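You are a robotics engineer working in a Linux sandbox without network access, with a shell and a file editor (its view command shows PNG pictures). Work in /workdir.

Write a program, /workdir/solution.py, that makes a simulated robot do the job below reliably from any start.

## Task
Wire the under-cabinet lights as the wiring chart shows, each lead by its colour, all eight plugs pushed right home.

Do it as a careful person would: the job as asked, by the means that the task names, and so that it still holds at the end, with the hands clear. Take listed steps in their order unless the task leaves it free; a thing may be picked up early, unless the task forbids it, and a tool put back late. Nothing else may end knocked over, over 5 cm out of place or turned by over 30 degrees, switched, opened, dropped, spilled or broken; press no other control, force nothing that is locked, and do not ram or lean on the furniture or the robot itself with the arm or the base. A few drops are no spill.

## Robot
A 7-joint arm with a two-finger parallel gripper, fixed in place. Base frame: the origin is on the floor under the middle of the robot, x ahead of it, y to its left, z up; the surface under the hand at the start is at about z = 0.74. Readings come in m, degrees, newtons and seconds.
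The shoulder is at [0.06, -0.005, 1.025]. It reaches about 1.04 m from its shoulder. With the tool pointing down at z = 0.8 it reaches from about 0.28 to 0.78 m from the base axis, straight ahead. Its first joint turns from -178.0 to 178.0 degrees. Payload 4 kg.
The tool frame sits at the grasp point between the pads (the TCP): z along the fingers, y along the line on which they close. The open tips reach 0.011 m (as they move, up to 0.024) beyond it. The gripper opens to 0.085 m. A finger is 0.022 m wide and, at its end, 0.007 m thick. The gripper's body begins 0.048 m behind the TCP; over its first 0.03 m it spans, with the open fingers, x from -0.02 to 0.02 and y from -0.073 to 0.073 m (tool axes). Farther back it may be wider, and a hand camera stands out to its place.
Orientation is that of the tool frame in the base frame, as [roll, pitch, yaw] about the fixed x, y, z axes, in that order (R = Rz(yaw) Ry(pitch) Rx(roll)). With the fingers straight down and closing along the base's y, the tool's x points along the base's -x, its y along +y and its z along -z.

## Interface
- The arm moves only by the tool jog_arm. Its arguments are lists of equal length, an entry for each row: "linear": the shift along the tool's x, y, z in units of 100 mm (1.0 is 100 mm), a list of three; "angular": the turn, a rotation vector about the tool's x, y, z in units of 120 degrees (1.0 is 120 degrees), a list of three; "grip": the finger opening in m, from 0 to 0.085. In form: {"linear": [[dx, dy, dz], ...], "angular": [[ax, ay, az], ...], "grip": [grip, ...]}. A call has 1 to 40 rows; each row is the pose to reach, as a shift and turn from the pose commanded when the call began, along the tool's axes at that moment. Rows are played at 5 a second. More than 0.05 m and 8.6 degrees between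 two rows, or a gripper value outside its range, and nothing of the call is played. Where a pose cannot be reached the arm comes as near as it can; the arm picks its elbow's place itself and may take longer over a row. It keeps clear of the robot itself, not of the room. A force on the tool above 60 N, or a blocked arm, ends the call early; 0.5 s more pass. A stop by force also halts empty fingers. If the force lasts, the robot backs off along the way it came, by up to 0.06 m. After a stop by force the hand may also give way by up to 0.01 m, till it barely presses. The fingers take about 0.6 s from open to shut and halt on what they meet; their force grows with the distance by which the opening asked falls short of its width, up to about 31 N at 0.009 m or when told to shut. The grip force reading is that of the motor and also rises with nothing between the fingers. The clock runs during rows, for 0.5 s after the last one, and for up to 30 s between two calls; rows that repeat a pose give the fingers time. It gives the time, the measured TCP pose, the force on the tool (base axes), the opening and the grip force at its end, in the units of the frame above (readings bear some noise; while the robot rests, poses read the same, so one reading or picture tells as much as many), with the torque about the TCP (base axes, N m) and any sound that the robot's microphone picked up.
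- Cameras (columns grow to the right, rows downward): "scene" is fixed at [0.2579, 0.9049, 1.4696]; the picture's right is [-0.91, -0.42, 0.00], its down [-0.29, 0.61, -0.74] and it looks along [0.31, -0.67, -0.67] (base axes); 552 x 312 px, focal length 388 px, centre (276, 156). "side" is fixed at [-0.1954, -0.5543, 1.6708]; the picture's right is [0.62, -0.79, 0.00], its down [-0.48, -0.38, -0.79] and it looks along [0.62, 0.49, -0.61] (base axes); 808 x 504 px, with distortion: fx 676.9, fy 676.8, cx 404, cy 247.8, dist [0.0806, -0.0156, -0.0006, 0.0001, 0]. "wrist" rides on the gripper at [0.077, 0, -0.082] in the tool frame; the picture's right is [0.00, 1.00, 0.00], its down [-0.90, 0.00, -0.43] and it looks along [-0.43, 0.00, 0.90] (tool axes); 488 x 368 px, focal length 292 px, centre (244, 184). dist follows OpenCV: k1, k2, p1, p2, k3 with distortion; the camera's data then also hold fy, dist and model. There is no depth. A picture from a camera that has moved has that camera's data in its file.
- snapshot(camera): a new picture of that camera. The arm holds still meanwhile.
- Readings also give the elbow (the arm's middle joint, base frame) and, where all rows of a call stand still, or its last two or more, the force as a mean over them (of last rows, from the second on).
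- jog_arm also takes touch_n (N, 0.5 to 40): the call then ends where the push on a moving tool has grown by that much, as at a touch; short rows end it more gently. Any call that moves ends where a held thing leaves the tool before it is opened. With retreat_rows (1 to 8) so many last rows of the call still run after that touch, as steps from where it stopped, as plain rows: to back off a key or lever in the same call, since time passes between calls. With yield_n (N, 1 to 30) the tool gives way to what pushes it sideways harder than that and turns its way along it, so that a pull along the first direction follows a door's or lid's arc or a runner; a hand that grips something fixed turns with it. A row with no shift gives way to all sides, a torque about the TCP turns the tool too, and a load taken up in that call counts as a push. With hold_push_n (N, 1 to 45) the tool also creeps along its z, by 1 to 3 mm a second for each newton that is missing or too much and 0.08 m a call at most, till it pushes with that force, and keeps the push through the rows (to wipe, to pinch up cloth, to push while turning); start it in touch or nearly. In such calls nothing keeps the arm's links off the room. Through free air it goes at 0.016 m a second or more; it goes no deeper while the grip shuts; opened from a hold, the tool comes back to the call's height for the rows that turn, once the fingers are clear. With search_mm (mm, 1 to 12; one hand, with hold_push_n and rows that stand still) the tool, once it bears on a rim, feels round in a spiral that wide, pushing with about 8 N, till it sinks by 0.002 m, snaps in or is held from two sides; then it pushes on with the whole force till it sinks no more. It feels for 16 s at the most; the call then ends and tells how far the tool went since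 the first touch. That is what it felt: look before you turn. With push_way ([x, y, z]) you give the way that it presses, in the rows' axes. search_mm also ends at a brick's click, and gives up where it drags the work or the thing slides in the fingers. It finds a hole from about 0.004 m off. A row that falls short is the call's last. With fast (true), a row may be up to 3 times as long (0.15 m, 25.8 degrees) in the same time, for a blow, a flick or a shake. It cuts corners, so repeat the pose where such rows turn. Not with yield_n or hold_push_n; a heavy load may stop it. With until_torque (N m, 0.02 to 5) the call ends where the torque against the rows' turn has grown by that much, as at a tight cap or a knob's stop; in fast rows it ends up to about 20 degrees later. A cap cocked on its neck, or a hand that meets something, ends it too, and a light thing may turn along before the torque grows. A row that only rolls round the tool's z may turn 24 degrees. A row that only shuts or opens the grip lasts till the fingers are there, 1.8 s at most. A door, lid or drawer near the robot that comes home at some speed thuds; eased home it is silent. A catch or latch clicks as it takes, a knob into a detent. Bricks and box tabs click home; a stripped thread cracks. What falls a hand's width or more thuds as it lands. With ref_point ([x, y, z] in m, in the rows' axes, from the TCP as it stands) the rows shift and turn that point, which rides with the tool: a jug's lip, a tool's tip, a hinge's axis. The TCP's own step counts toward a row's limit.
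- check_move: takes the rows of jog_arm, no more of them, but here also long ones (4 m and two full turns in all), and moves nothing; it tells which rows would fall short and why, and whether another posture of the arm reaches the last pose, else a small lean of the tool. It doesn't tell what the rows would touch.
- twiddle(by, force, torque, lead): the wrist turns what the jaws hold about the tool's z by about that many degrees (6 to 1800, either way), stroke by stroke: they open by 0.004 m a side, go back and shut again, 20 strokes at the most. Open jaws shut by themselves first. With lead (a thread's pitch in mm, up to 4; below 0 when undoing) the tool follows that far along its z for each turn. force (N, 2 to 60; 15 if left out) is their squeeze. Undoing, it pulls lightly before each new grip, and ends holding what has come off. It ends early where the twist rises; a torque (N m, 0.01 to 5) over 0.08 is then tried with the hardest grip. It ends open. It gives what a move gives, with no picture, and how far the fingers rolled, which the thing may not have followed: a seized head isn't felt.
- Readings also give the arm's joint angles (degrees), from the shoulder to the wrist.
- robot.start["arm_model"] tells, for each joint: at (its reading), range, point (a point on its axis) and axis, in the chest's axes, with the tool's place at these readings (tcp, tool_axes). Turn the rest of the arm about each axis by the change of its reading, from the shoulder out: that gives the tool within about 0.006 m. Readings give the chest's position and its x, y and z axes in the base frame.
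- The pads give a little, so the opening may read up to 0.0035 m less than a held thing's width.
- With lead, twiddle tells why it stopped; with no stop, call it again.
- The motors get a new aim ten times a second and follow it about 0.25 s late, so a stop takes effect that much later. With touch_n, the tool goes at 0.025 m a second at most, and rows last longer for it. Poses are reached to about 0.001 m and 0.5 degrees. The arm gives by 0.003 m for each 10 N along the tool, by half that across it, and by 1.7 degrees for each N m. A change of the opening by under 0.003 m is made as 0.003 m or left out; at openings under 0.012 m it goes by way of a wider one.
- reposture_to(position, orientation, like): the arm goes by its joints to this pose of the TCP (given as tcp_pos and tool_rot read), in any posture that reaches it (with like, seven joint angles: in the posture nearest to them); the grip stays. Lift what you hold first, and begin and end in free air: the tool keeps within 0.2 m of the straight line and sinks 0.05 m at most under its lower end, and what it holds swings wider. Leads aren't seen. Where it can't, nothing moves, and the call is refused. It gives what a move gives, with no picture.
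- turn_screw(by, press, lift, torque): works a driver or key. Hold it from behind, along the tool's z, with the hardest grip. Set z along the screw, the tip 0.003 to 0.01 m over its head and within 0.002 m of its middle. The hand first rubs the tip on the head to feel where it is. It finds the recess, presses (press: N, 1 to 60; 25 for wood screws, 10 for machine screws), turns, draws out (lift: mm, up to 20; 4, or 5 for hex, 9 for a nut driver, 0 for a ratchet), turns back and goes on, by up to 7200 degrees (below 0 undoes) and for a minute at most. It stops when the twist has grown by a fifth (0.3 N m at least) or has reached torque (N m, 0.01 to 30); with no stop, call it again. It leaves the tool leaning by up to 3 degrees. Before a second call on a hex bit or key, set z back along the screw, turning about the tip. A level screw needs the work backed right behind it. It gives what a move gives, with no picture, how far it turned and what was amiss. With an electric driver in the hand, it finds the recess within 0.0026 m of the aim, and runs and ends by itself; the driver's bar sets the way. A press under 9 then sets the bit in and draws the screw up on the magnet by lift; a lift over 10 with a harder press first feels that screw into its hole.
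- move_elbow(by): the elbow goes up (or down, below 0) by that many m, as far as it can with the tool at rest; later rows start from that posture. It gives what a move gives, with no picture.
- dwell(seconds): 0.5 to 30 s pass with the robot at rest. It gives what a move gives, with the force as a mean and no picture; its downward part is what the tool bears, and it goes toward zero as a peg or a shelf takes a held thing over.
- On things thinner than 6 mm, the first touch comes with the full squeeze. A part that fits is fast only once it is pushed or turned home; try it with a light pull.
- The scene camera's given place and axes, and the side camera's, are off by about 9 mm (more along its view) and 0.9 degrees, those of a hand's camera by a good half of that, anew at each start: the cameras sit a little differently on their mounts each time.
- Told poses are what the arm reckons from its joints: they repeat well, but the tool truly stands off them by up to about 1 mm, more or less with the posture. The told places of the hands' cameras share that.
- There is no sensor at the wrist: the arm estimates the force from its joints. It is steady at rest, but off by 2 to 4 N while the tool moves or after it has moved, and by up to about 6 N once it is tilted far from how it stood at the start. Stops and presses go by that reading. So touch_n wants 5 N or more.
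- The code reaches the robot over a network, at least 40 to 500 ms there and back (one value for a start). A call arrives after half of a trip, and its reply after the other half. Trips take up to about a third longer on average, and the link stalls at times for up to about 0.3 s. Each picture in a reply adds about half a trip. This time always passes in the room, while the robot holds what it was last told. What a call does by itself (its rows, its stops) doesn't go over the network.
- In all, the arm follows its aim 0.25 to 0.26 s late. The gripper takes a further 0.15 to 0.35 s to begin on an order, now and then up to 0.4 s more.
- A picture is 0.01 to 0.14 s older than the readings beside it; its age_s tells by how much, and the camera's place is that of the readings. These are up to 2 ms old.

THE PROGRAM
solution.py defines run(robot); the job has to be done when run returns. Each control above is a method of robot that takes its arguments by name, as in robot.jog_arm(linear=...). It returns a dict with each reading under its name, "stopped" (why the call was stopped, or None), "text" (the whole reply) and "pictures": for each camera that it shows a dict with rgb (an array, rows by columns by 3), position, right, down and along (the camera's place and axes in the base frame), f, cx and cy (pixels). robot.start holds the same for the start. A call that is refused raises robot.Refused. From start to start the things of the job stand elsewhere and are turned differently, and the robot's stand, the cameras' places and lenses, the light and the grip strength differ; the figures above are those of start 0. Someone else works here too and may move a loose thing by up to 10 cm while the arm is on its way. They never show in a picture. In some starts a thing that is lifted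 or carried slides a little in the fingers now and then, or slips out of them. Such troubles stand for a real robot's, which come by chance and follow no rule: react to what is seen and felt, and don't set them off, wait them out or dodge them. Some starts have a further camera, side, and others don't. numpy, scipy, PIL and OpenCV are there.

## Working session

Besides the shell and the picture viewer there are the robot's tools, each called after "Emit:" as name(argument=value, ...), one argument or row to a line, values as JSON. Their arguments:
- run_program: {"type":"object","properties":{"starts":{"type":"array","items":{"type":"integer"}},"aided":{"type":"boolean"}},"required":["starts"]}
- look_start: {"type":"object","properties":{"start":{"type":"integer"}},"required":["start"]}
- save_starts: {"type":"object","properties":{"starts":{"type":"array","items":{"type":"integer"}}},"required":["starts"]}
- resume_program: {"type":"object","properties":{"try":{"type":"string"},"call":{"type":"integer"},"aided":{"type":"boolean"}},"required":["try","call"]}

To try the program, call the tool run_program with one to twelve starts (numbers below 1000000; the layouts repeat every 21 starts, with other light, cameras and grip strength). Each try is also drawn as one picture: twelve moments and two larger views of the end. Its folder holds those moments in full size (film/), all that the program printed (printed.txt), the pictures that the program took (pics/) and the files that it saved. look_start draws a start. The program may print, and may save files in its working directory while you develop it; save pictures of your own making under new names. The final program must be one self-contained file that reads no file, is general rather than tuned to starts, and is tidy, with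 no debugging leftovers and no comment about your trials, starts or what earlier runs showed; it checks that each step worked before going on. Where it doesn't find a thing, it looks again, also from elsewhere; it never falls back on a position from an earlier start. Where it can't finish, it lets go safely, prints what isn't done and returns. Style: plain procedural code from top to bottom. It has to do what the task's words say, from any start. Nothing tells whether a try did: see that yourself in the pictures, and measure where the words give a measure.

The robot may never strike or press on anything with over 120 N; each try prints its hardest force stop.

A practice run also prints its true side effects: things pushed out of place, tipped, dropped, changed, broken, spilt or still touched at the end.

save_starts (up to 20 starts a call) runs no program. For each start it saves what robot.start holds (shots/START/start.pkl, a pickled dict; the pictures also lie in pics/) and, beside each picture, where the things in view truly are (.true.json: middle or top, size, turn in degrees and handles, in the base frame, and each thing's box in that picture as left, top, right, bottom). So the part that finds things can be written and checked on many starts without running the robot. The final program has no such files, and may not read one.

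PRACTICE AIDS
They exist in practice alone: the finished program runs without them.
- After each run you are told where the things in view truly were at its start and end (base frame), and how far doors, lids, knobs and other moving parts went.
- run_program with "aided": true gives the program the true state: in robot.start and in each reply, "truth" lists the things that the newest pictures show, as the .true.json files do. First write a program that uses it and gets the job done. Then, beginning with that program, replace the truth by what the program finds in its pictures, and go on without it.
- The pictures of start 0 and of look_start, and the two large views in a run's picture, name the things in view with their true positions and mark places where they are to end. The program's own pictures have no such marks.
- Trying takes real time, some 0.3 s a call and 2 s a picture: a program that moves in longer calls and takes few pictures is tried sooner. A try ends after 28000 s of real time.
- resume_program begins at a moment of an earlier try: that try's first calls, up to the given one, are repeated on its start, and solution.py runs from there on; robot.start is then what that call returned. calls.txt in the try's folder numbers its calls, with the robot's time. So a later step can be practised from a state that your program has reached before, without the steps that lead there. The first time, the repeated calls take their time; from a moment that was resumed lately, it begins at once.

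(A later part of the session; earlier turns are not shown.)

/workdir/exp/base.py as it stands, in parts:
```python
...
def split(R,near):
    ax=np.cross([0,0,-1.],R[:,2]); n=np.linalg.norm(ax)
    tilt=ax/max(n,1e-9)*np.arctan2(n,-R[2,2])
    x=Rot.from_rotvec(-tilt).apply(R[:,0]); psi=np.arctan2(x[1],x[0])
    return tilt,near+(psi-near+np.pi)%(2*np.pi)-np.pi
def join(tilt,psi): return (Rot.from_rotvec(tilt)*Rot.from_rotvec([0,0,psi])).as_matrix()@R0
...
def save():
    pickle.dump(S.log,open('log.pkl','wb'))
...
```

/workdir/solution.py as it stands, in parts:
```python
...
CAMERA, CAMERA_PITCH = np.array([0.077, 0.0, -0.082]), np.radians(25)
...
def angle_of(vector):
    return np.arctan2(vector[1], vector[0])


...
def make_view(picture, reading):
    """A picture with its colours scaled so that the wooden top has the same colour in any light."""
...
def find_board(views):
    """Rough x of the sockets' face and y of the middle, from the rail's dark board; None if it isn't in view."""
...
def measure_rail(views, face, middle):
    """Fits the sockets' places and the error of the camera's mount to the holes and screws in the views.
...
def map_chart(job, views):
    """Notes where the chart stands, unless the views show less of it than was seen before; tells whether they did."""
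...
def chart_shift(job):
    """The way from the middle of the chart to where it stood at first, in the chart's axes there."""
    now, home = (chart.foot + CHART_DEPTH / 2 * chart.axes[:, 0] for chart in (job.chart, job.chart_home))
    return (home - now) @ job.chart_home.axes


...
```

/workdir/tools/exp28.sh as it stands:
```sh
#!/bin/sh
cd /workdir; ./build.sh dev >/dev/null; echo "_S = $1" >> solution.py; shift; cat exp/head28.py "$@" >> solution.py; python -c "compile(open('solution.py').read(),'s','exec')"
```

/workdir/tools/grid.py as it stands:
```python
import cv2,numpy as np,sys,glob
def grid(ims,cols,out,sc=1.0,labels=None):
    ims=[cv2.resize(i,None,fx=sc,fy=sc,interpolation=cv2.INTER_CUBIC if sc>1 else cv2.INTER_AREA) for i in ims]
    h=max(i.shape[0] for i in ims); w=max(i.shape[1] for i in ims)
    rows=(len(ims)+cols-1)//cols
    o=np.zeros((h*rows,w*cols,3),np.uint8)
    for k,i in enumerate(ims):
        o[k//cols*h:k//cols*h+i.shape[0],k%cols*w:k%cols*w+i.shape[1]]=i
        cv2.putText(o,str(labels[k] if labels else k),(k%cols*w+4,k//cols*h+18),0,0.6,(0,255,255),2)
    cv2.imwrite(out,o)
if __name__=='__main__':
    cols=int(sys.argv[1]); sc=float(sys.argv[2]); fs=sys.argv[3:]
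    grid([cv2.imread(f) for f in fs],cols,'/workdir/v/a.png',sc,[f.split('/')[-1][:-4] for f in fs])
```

```bash
cd /workdir && cat runs/041_start1053/pics/000_scene.json && python3 - <<'E'
from PIL import Image
import glob
for s in (1053,1057):
    fs=sorted(glob.glob(f'runs/041_start{s}/film/*.png'))
    print(s,[Image.open(f).size for f in (fs[0],fs[-1])])
E
for s in 1050 1052 1054 1055 1056 1058 1059 1061 1063 1070; do echo "$s: $(wc -l < runs/041_start$s/calls.txt) $(tail -1 runs/041_start$s/calls.txt)"; done
python3 - <<'E'
for s in (1055,1050,1052,1054,1056,1059,1070):
    L=[l.split() for l in open(f'/workdir/runs/041_start{s}/calls.txt')]
    print(s,''.join({'reposture_to':'R','snapshot':'s','jog_arm':'.'}.get(l[3],'?') for l in L))
E
```

```text
{"position": [0.3703, 0.8913, 1.4086], "right": [-0.9519, -0.3063, 0.0], "down": [-0.1829, 0.5685, -0.8021], "along": [0.2457, -0.7636, -0.5972], "f": 428.6, "cx": 276.0, "cy": 156.0, "age_s": 0.083}1053 [(640, 400), (640, 400)]
1057 [(640, 400), (640, 400)]
1050: 330 330 550.4 s jog_arm
1052: 303 303 643.6 s jog_arm
1054: 300 300 634.7 s jog_arm
1055: 262 262 495.7 s jog_arm
1056: 298 298 500.2 s jog_arm
1058: 262 262 434.7 s jog_arm
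1059: 294 294 490.6 s jog_arm
1061: 265 265 527.3 s jog_arm
1063: 256 256 524.6 s jog_arm
1070: 323 323 626.6 s jog_arm
1055 RsRsRs.s.s.s..s.s.s.RsRsRsRsRsRs.s..s......R............Rs.s.s.................RsRsRsRsRsRs.s.s......R.............Rs.s.s................RsRsRsRsRsRs.s.s......R.............Rs.s.s.................RsRsRsRsRsRs.s.s......R..............Rs.s.s.................s.s.s.
1050 RsRsRs.s.s.s..s.s.s.RsRsRsRsRsRs.s..s......R..............Rs.s..s.................RsRsRsRsRsRs.s..s......R...............Rs.s.s.................RsRsRsRsRsRs.s.s......R.........................................RsRsRsRsRsRs.s..s................Rs.s.s.................RsRsRsRsRsRs.s.s......R..............Rs.s.s.................s.s.s.
1052 RsRsRs.s.s.s..s.s.s.RsRsRsRsRsRs.s..s......R.............Rs.s..s................RsRsRsRsRsRs.s.s......R.............Rs.s..s................RsRsRsRsRsRs.s.s......R.............Rs.s.s..................RsRsRsRsRsRs.s..s........R......................RsRsRs.s..s.................Rs.s.s................s.s.s.
1054 RsRsRs.s.s.s..s.s.s.RsRsRsRsRsRs.s..s......R.............Rs.s..s................RsRsRsRsRsRs.s..s......R.............Rs.s.s.................RsRsRsRsRsRs.s.s......R.............Rs.s..s................RsRsRsRsRsRs.s..s......R....................RsRsRs.s..s.................Rs.s..s................s.s.s.
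1056 RsRsRs.s.s.s..s.s.s.RsRsRsRsRsRs.s.s......R.............Rs.s..s................RsRsRsRsRsRs.s..s......R.............Rs.s..s.................RsRsRsRsRsRs.s.s......R.............Rs.s.s..........................Rs.s..s................RsRsRsRsRsRs.s.s......R..............Rs.s..s.................s.s.s.
1059 RsRsRs.s.s.s..s.s.s.RsRsRsRsRsRs.s..s......R..............Rs.s..s................RsRsRsRsRsRs.s..s......R...............Rs.s.s................RsRsRsRsRsRs.s.s......R..............Rs.s..s................RsRsRsRsRsRs.s.s......R..........RsRsRs.s..s......R..............Rs.s.s...............s.s.s.
1070 RsRsRs.s.s.s..s.s.s.RsRsRsRsRsRs.s.s......R.....................RsRsRsRsRsRsRsRsRsRsRsRsRsRs.s.s......R.............Rs.s.s.................RsRsRsRsRsRs.s.s......R..............Rs.s.s................RsRsRsRsRsRs.s.s......R..............Rs.s..s................RsRsRsRsRsRs.s.s......R.............Rs.s.s.................s.s.s.
```

```bash
cd /workdir && python3 - <<'E'
from PIL import Image
import glob, numpy as np
out=Image.new('RGB',(1280,800))
for r,s in enumerate((1053,1057)):
    fs=sorted(glob.glob(f'runs/041_start{s}/film/*.png'))
    a,b=Image.open(fs[0]).convert('RGB'),Image.open(fs[-1]).convert('RGB')
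    out.paste(Image.blend(a,b,0.5),(0,400*r)); out.paste(b,(640,400*r))
out.save('v/chart_end.png')
E
ls runs/041_start1050/pics | grep png | tr '\n' ' '; echo; ls runs/041_start1053/pics | grep png | tr '\n' ' '; cat tools/lib.py; cat runs/041_start1053/pics/003_wrist.json
```

```text
000_scene.png 000_side.png 000_wrist.png 003_wrist.png 006_wrist.png 008_wrist.png 011_wrist.png 013_wrist.png 015_wrist.png 019_wrist.png 022_wrist.png 024_wrist.png 028_wrist.png 031_wrist.png 033_wrist.png 036_wrist.png 038_wrist.png 041_wrist.png 044_wrist.png 047_wrist.png 076_wrist.png 079_wrist.png 082_wrist.png 105_wrist.png 107_wrist.png 110_wrist.png 112_wrist.png 114_wrist.png 117_wrist.png 119_wrist.png 122_wrist.png 150_wrist.png 152_wrist.png 155_wrist.png 176_wrist.png 178_wrist.png 180_wrist.png 183_wrist.png 185_wrist.png 187_wrist.png 189_wrist.png 191_wrist.png 246_wrist.png 248_wrist.png 250_wrist.png 253_wrist.png 255_wrist.png 257_wrist.png 259_wrist.png 262_wrist.png 282_wrist.png 284_wrist.png 286_wrist.png 306_wrist.png 308_wrist.png 310_wrist.png 312_wrist.png 315_wrist.png 317_wrist.png 319_wrist.png 321_wrist.png 345_wrist.png 348_wrist.png 350_wrist.png 369_wrist.png 371_wrist.png 373_wrist.png 
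000_scene.png 000_side.png 000_wrist.png 003_wrist.png 006_wrist.png 008_wrist.png 011_wrist.png 013_wrist.png 015_wrist.png 019_wrist.png 022_wrist.png 024_wrist.png 028_wrist.png 031_wrist.png 033_wrist.png 036_wrist.png 038_wrist.png 041_wrist.png 044_wrist.png 046_wrist.png 075_wrist.png 078_wrist.png 081_wrist.png 102_wrist.png 105_wrist.png 107_wrist.png 109_wrist.png 112_wrist.png 114_wrist.png 117_wrist.png 120_wrist.png 145_wrist.png 147_wrist.png 150_wrist.png 171_wrist.png 173_wrist.png 175_wrist.png 177_wrist.png 180_wrist.png 182_wrist.png 184_wrist.png 186_wrist.png 221_wrist.png 223_wrist.png 226_wrist.png 228_wrist.png 230_wrist.png 232_wrist.png 234_wrist.png 236_wrist.png 257_wrist.png 259_wrist.png 261_wrist.png 281_wrist.png 283_wrist.png 286_wrist.png 288_wrist.png 290_wrist.png 292_wrist.png 316_wrist.png 326_wrist.png 334_wrist.png 336_wrist.png 339_wrist.png 341_wrist.png 343_wrist.png 345_wrist.png 347_wrist.png 370_wrist.png 379_wrist.png 381_wrist.png 383_wrist.png 385_wrist.png 387_wrist.png 390_wrist.png 392_wrist.png 394_wrist.png 396_wrist.png 419_wrist.png 421_wrist.png 423_wrist.png 442_wrist.png 444_wrist.png 446_wrist.png import sys,pickle,glob,json; sys.path.insert(0,'tools')
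from grid import grid
for f in sorted(glob.glob('src/[a-y]_*.py')): exec(compile(open(f).read(),f,'exec'))
np.set_printoptions(linewidth=200,precision=2,suppress=True)
if 'pose_of' not in globals():
    def pose_of(r): return np.array(r['tcp_pos'],float), Rotation.from_euler('xyz', r['tool_rot'], degrees=True).as_matrix()
SURV=(0,1,3,7,8,10,13,15,17,18,20)
def survey_views(s): return [make_view(r['pictures']['wrist'],t) for t,r in pickle.load(open(f'runs/008_start{s}/log.pkl','rb'))]
def bgr(c): return np.clip(c[...,::-1]*140,0,255).astype(np.uint8).copy()
COL={'red':(0,0,255),'blue':(255,100,0),'white':(255,255,255),'black':(0,255,0)}
def draw_table(job,T,V):
    o=bgr(mosaic(V,job.mount,T.points)[0]); o[~T.seen]//=2
    for c in WIRING:
        a=T.cords[c][...,None]; o=(o*(1-a)+a*COL[c]).astype(np.uint8)
    for c,P in T.plugs.items():
        for p in P:
            a=np.array(cell_of(T,p.place))[::-1]; cv2.line(o,a,np.array(cell_of(T,p.place+0.04*heading(p.angle)))[::-1],(0,255,255),1); cv2.circle(o,a,2,(255,0,255),-1)
    return o[::-1,::-1].copy()
{"position": [0.5198, -0.1206, 1.0999], "right": [-0.0045, -1.0, -0.0048], "down": [-1.0, 0.0043, 0.0077], "along": [-0.0077, 0.0048, -1.0], "f": 291.7, "cx": 244.0, "cy": 184.0, "age_s": 0.034}
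```

View /workdir/v/chart_end.png

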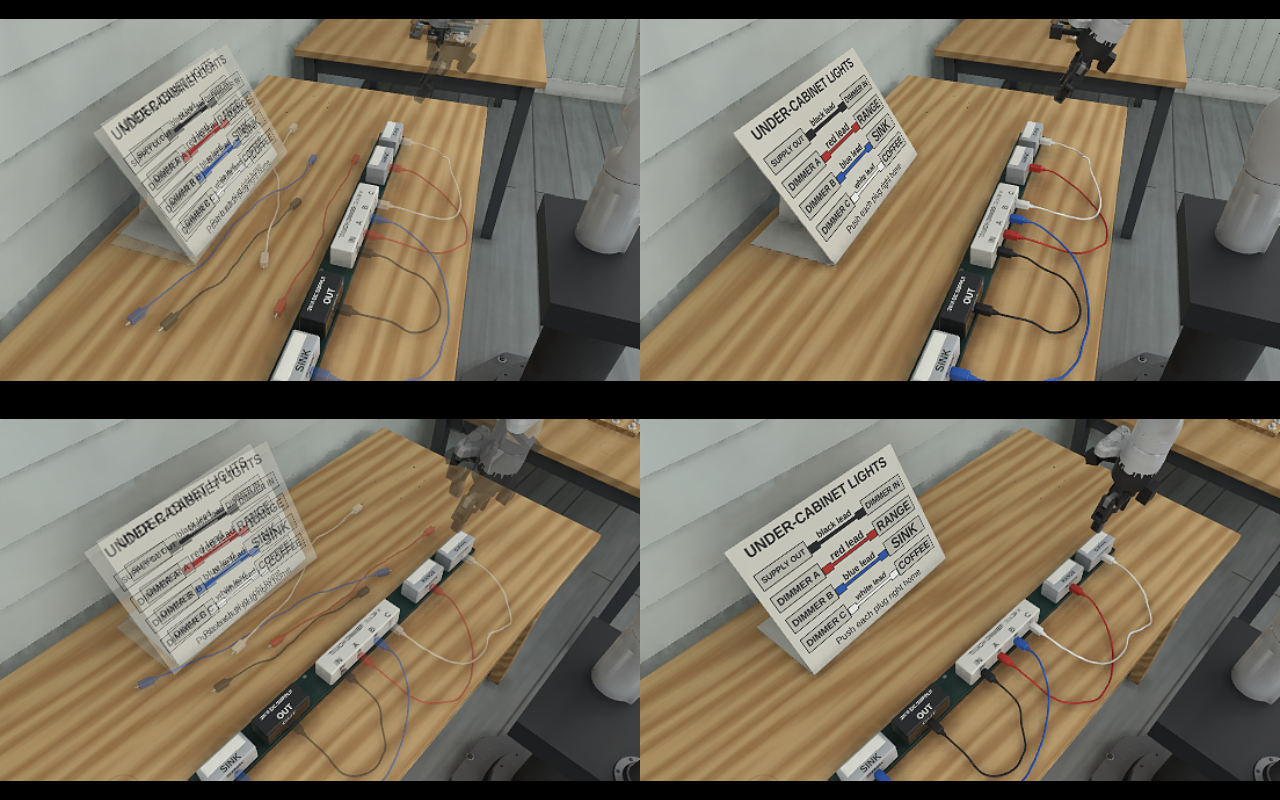

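View /workdir/runs/041_start1070/film.png

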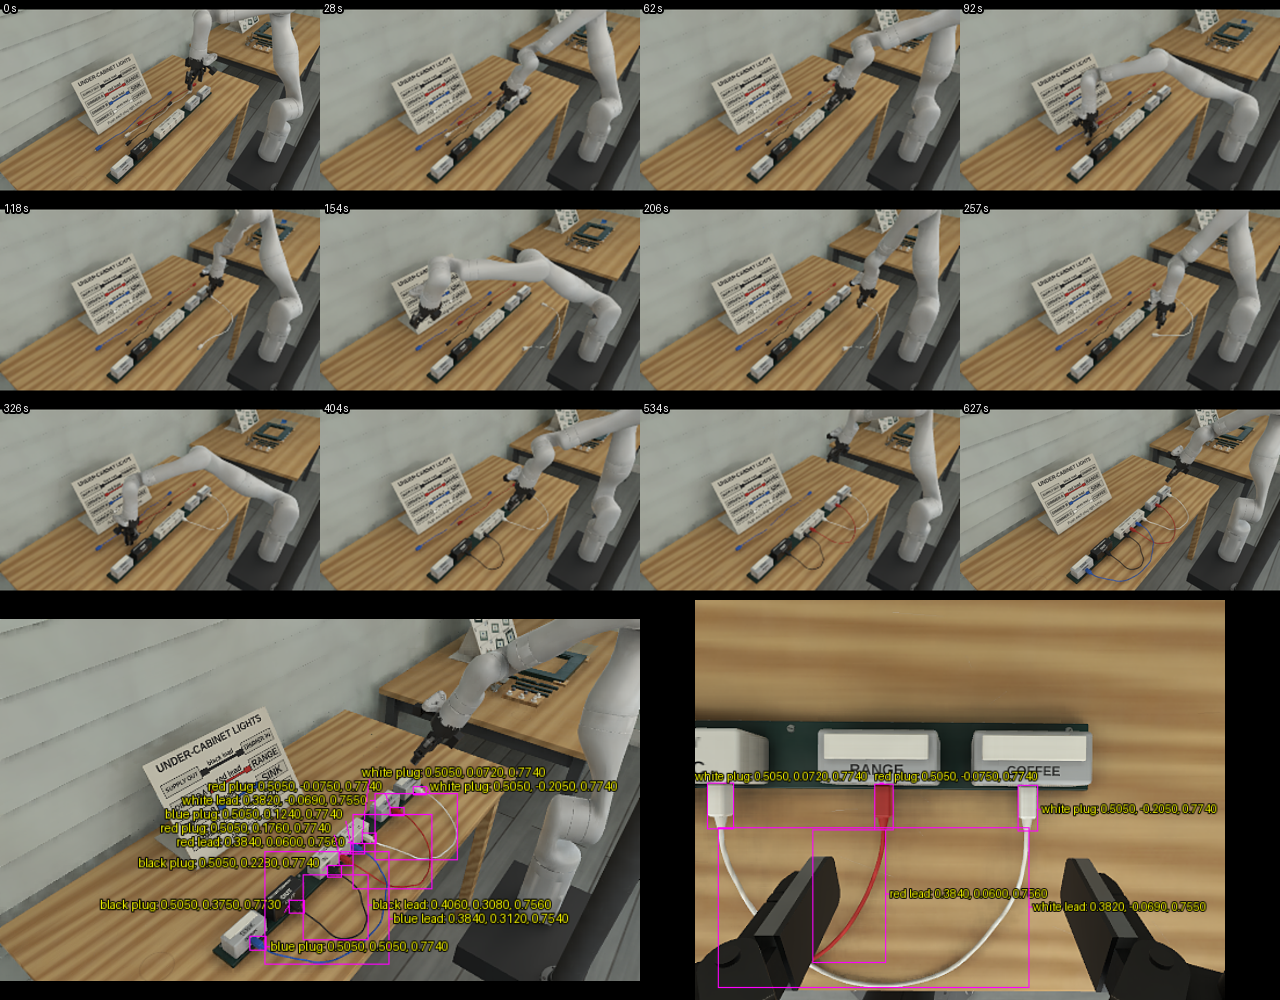

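View /workdir/runs/041_start1059/film.png

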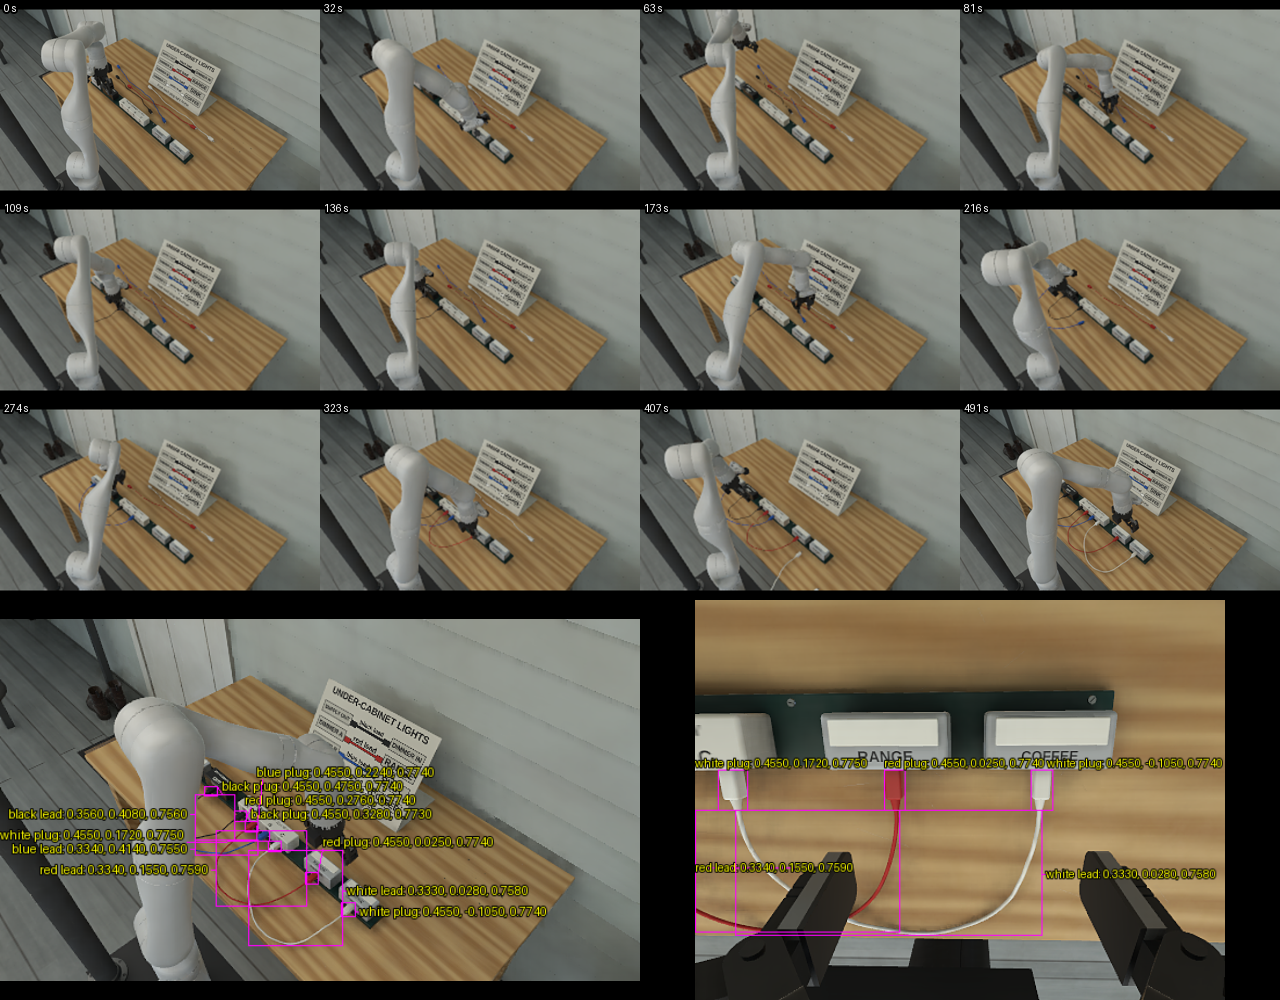

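```bash
cd /workdir && cat > tools/t19.py <<'E'
import glob, json, sys
import numpy as np, cv2
from PIL import Image
exec(open('solution.py').read())
def load(f):
    d=json.load(open(f.replace('.png','.json'))); d['rgb']=np.array(Image.open(f).convert('RGB'))
    r,dn,al=(np.array(d[k]) for k in('right','down','along'))
    y=r; x=-np.cos(CAMERA_PITCH)*dn-np.sin(CAMERA_PITCH)*al; A=np.c_[x,y,np.cross(x,y)]
    p=np.array(d['position'])-A@CAMERA
    return make_view(d,{'tcp_pos':p,'tool_rot':Rotation.from_matrix(A).as_euler('xyz',degrees=True),'opening':0.085})
for s in (1053,1057):
    L=[l.split()[3] for l in open(f'runs/041_start{s}/calls.txt')]
    fs=sorted(f for f in glob.glob(f'runs/041_start{s}/pics/*_wrist.png') if '/000_' not in f)
    code=''.join({'reposture_to':'R','snapshot':'s','jog_arm':'.'}.get(l,'?') for l in L)
    V=[load(f) for f in fs]
    face,middle=find_board(V[:3])
    job=SimpleNamespace(chart=None,home=[])
    job.mount,job.sockets,n=measure_rail(V[:9],face,middle)
    job.face,job.middle,_=np.mean(list(job.sockets.values()),axis=0)
    import re
    charts=[]
    for m in re.finditer('(Rs){6,}',code):
        k=code[:m.end()].count('s'); job.chart=None
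        if map_chart(job,V[k-6:k]): charts.append(job.chart)
    a=charts[0]
    for c in charts:
        job.chart,job.chart_home=c,a
        print(s,'shift mm',(1000*chart_shift(job)).round()[:2],'turn',round(np.degrees(angle_of(c.axes[:,0])-angle_of(a.axes[:,0])),1),'half',round(c.half,3))
E
python3 tools/t19.py
python3 - <<'E'
from PIL import Image, ImageDraw
import glob,re
rows=[]
for s,pat in ((1059,r'R\.{10}RsRsRs'),(1070,r'R\.{21}(Rs){14}'),(1052,r'R\.{22}RsRsRs'),(1054,r'R\.{20}RsRsRs'),(1050,r'R\.{41}(Rs){3}'),(1056,r's\.{26}Rs\.s\.\.s')):
    L=[l.split()[3] for l in open(f'/workdir/runs/041_start{s}/calls.txt')]
    code=''.join({'reposture_to':'R','snapshot':'s','jog_arm':'.'}.get(l,'?') for l in L)
    m=re.search(pat,code); k=code[:m.start()+1].count('s')
    fs=sorted(f for f in glob.glob(f'/workdir/runs/041_start{s}/pics/*_wrist.png') if '/000_' not in f)
    rows.append((s,fs[k-1:k+3]))
out=Image.new('RGB',(4*330,6*249))
for r,(s,fs) in enumerate(rows):
    for c,f in enumerate(fs):
        im=Image.open(f).convert('RGB').resize((330,249)); ImageDraw.Draw(im).text((3,3),f'{s} {f[-13:-10]}',fill=(255,255,0)); out.paste(im,(330*c,249*r))
out.save('/workdir/v/retries.png')
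E
```

```text
1053 shift mm [0. 0.] turn 0.0 half 0.208
1053 shift mm [-0. -0.] turn 0.0 half 0.208
1053 shift mm [0. 0.] turn -0.1 half 0.211
1053 shift mm [0. 0.] turn -0.2 half 0.209
1053 shift mm [0. 1.] turn 0.0 half 0.209
1053 shift mm [ 5. -8.] turn -1.0 half 0.205
1053 shift mm [ -4. -23.] turn 4.0 half 0.206
1057 shift mm [0. 0.] turn 0.0 half 0.211
1057 shift mm [0. 0.] turn 0.3 half 0.212
1057 shift mm [ 1. -0.] turn 0.2 half 0.211
1057 shift mm [ 1. -0.] turn 0.3 half 0.211
1057 shift mm [11. -7.] turn -2.3 half 0.21
1057 shift mm [ -5. -28.] turn 4.0 half 0.211
```

View /workdir/v/retries.png

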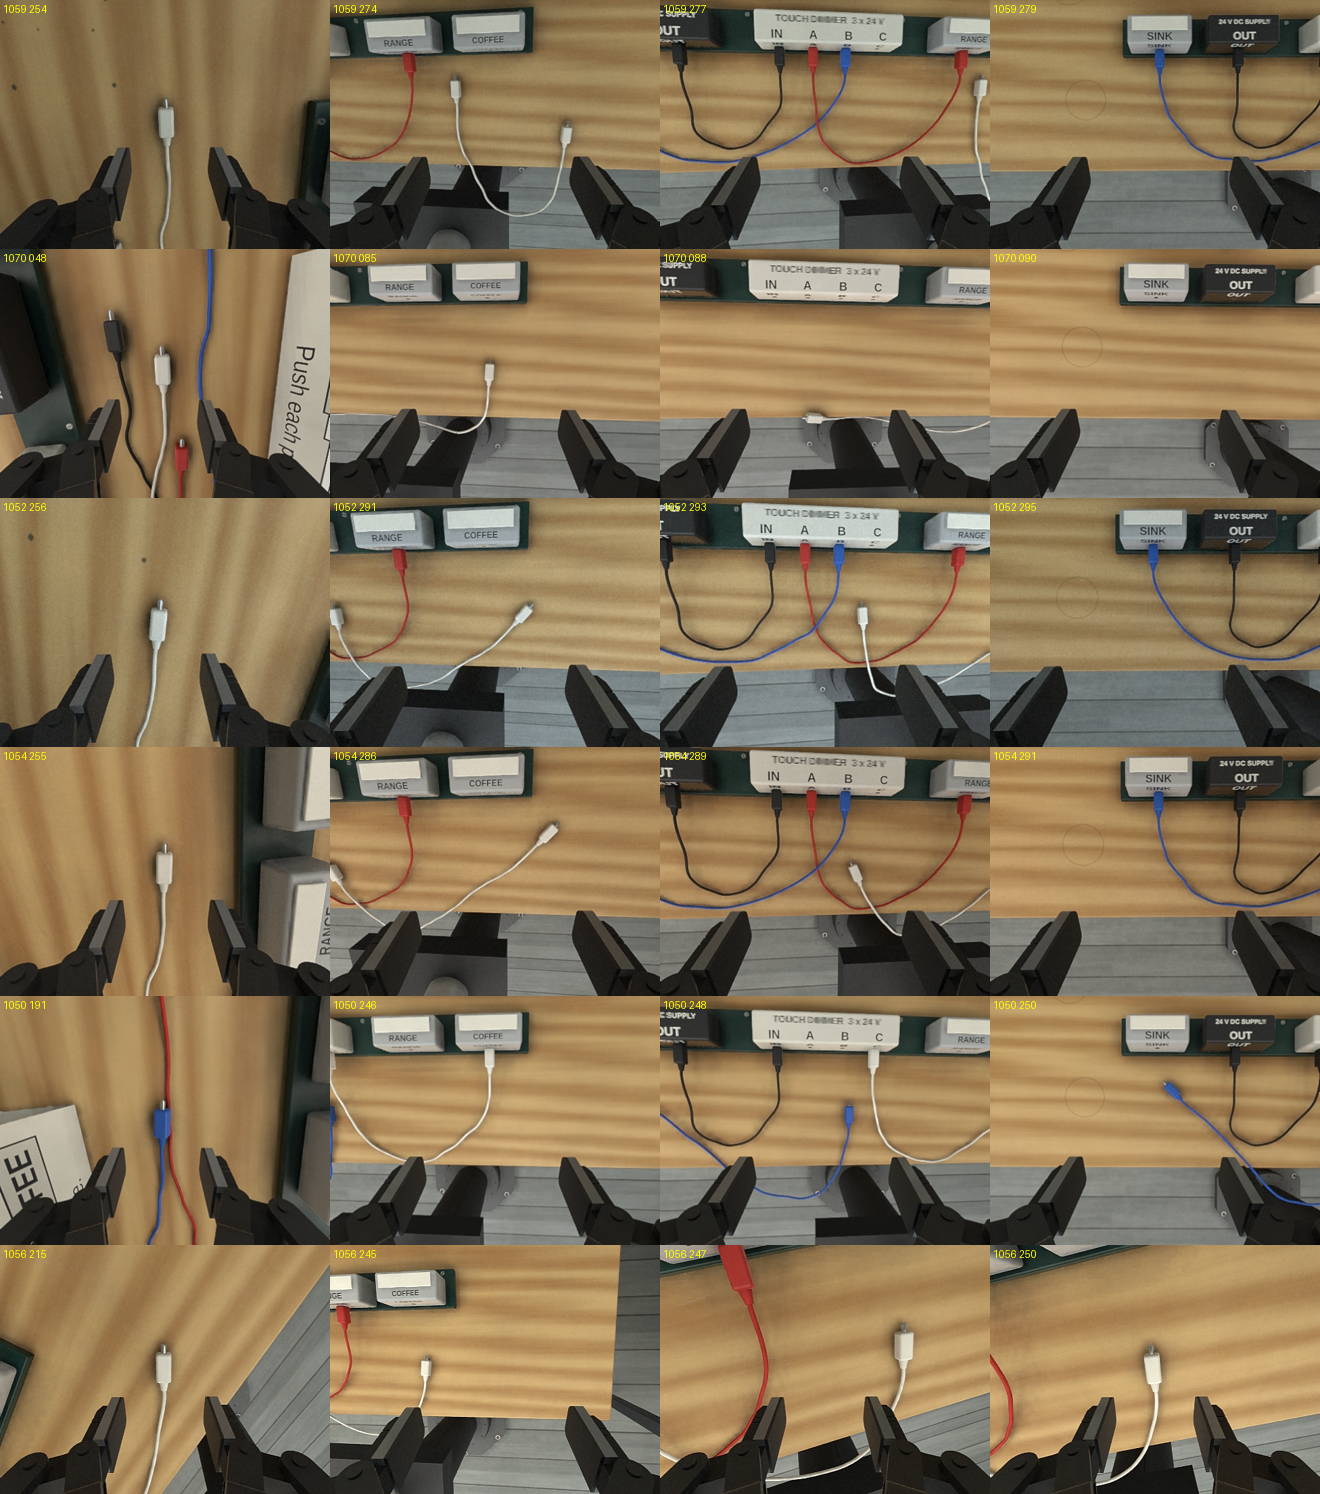

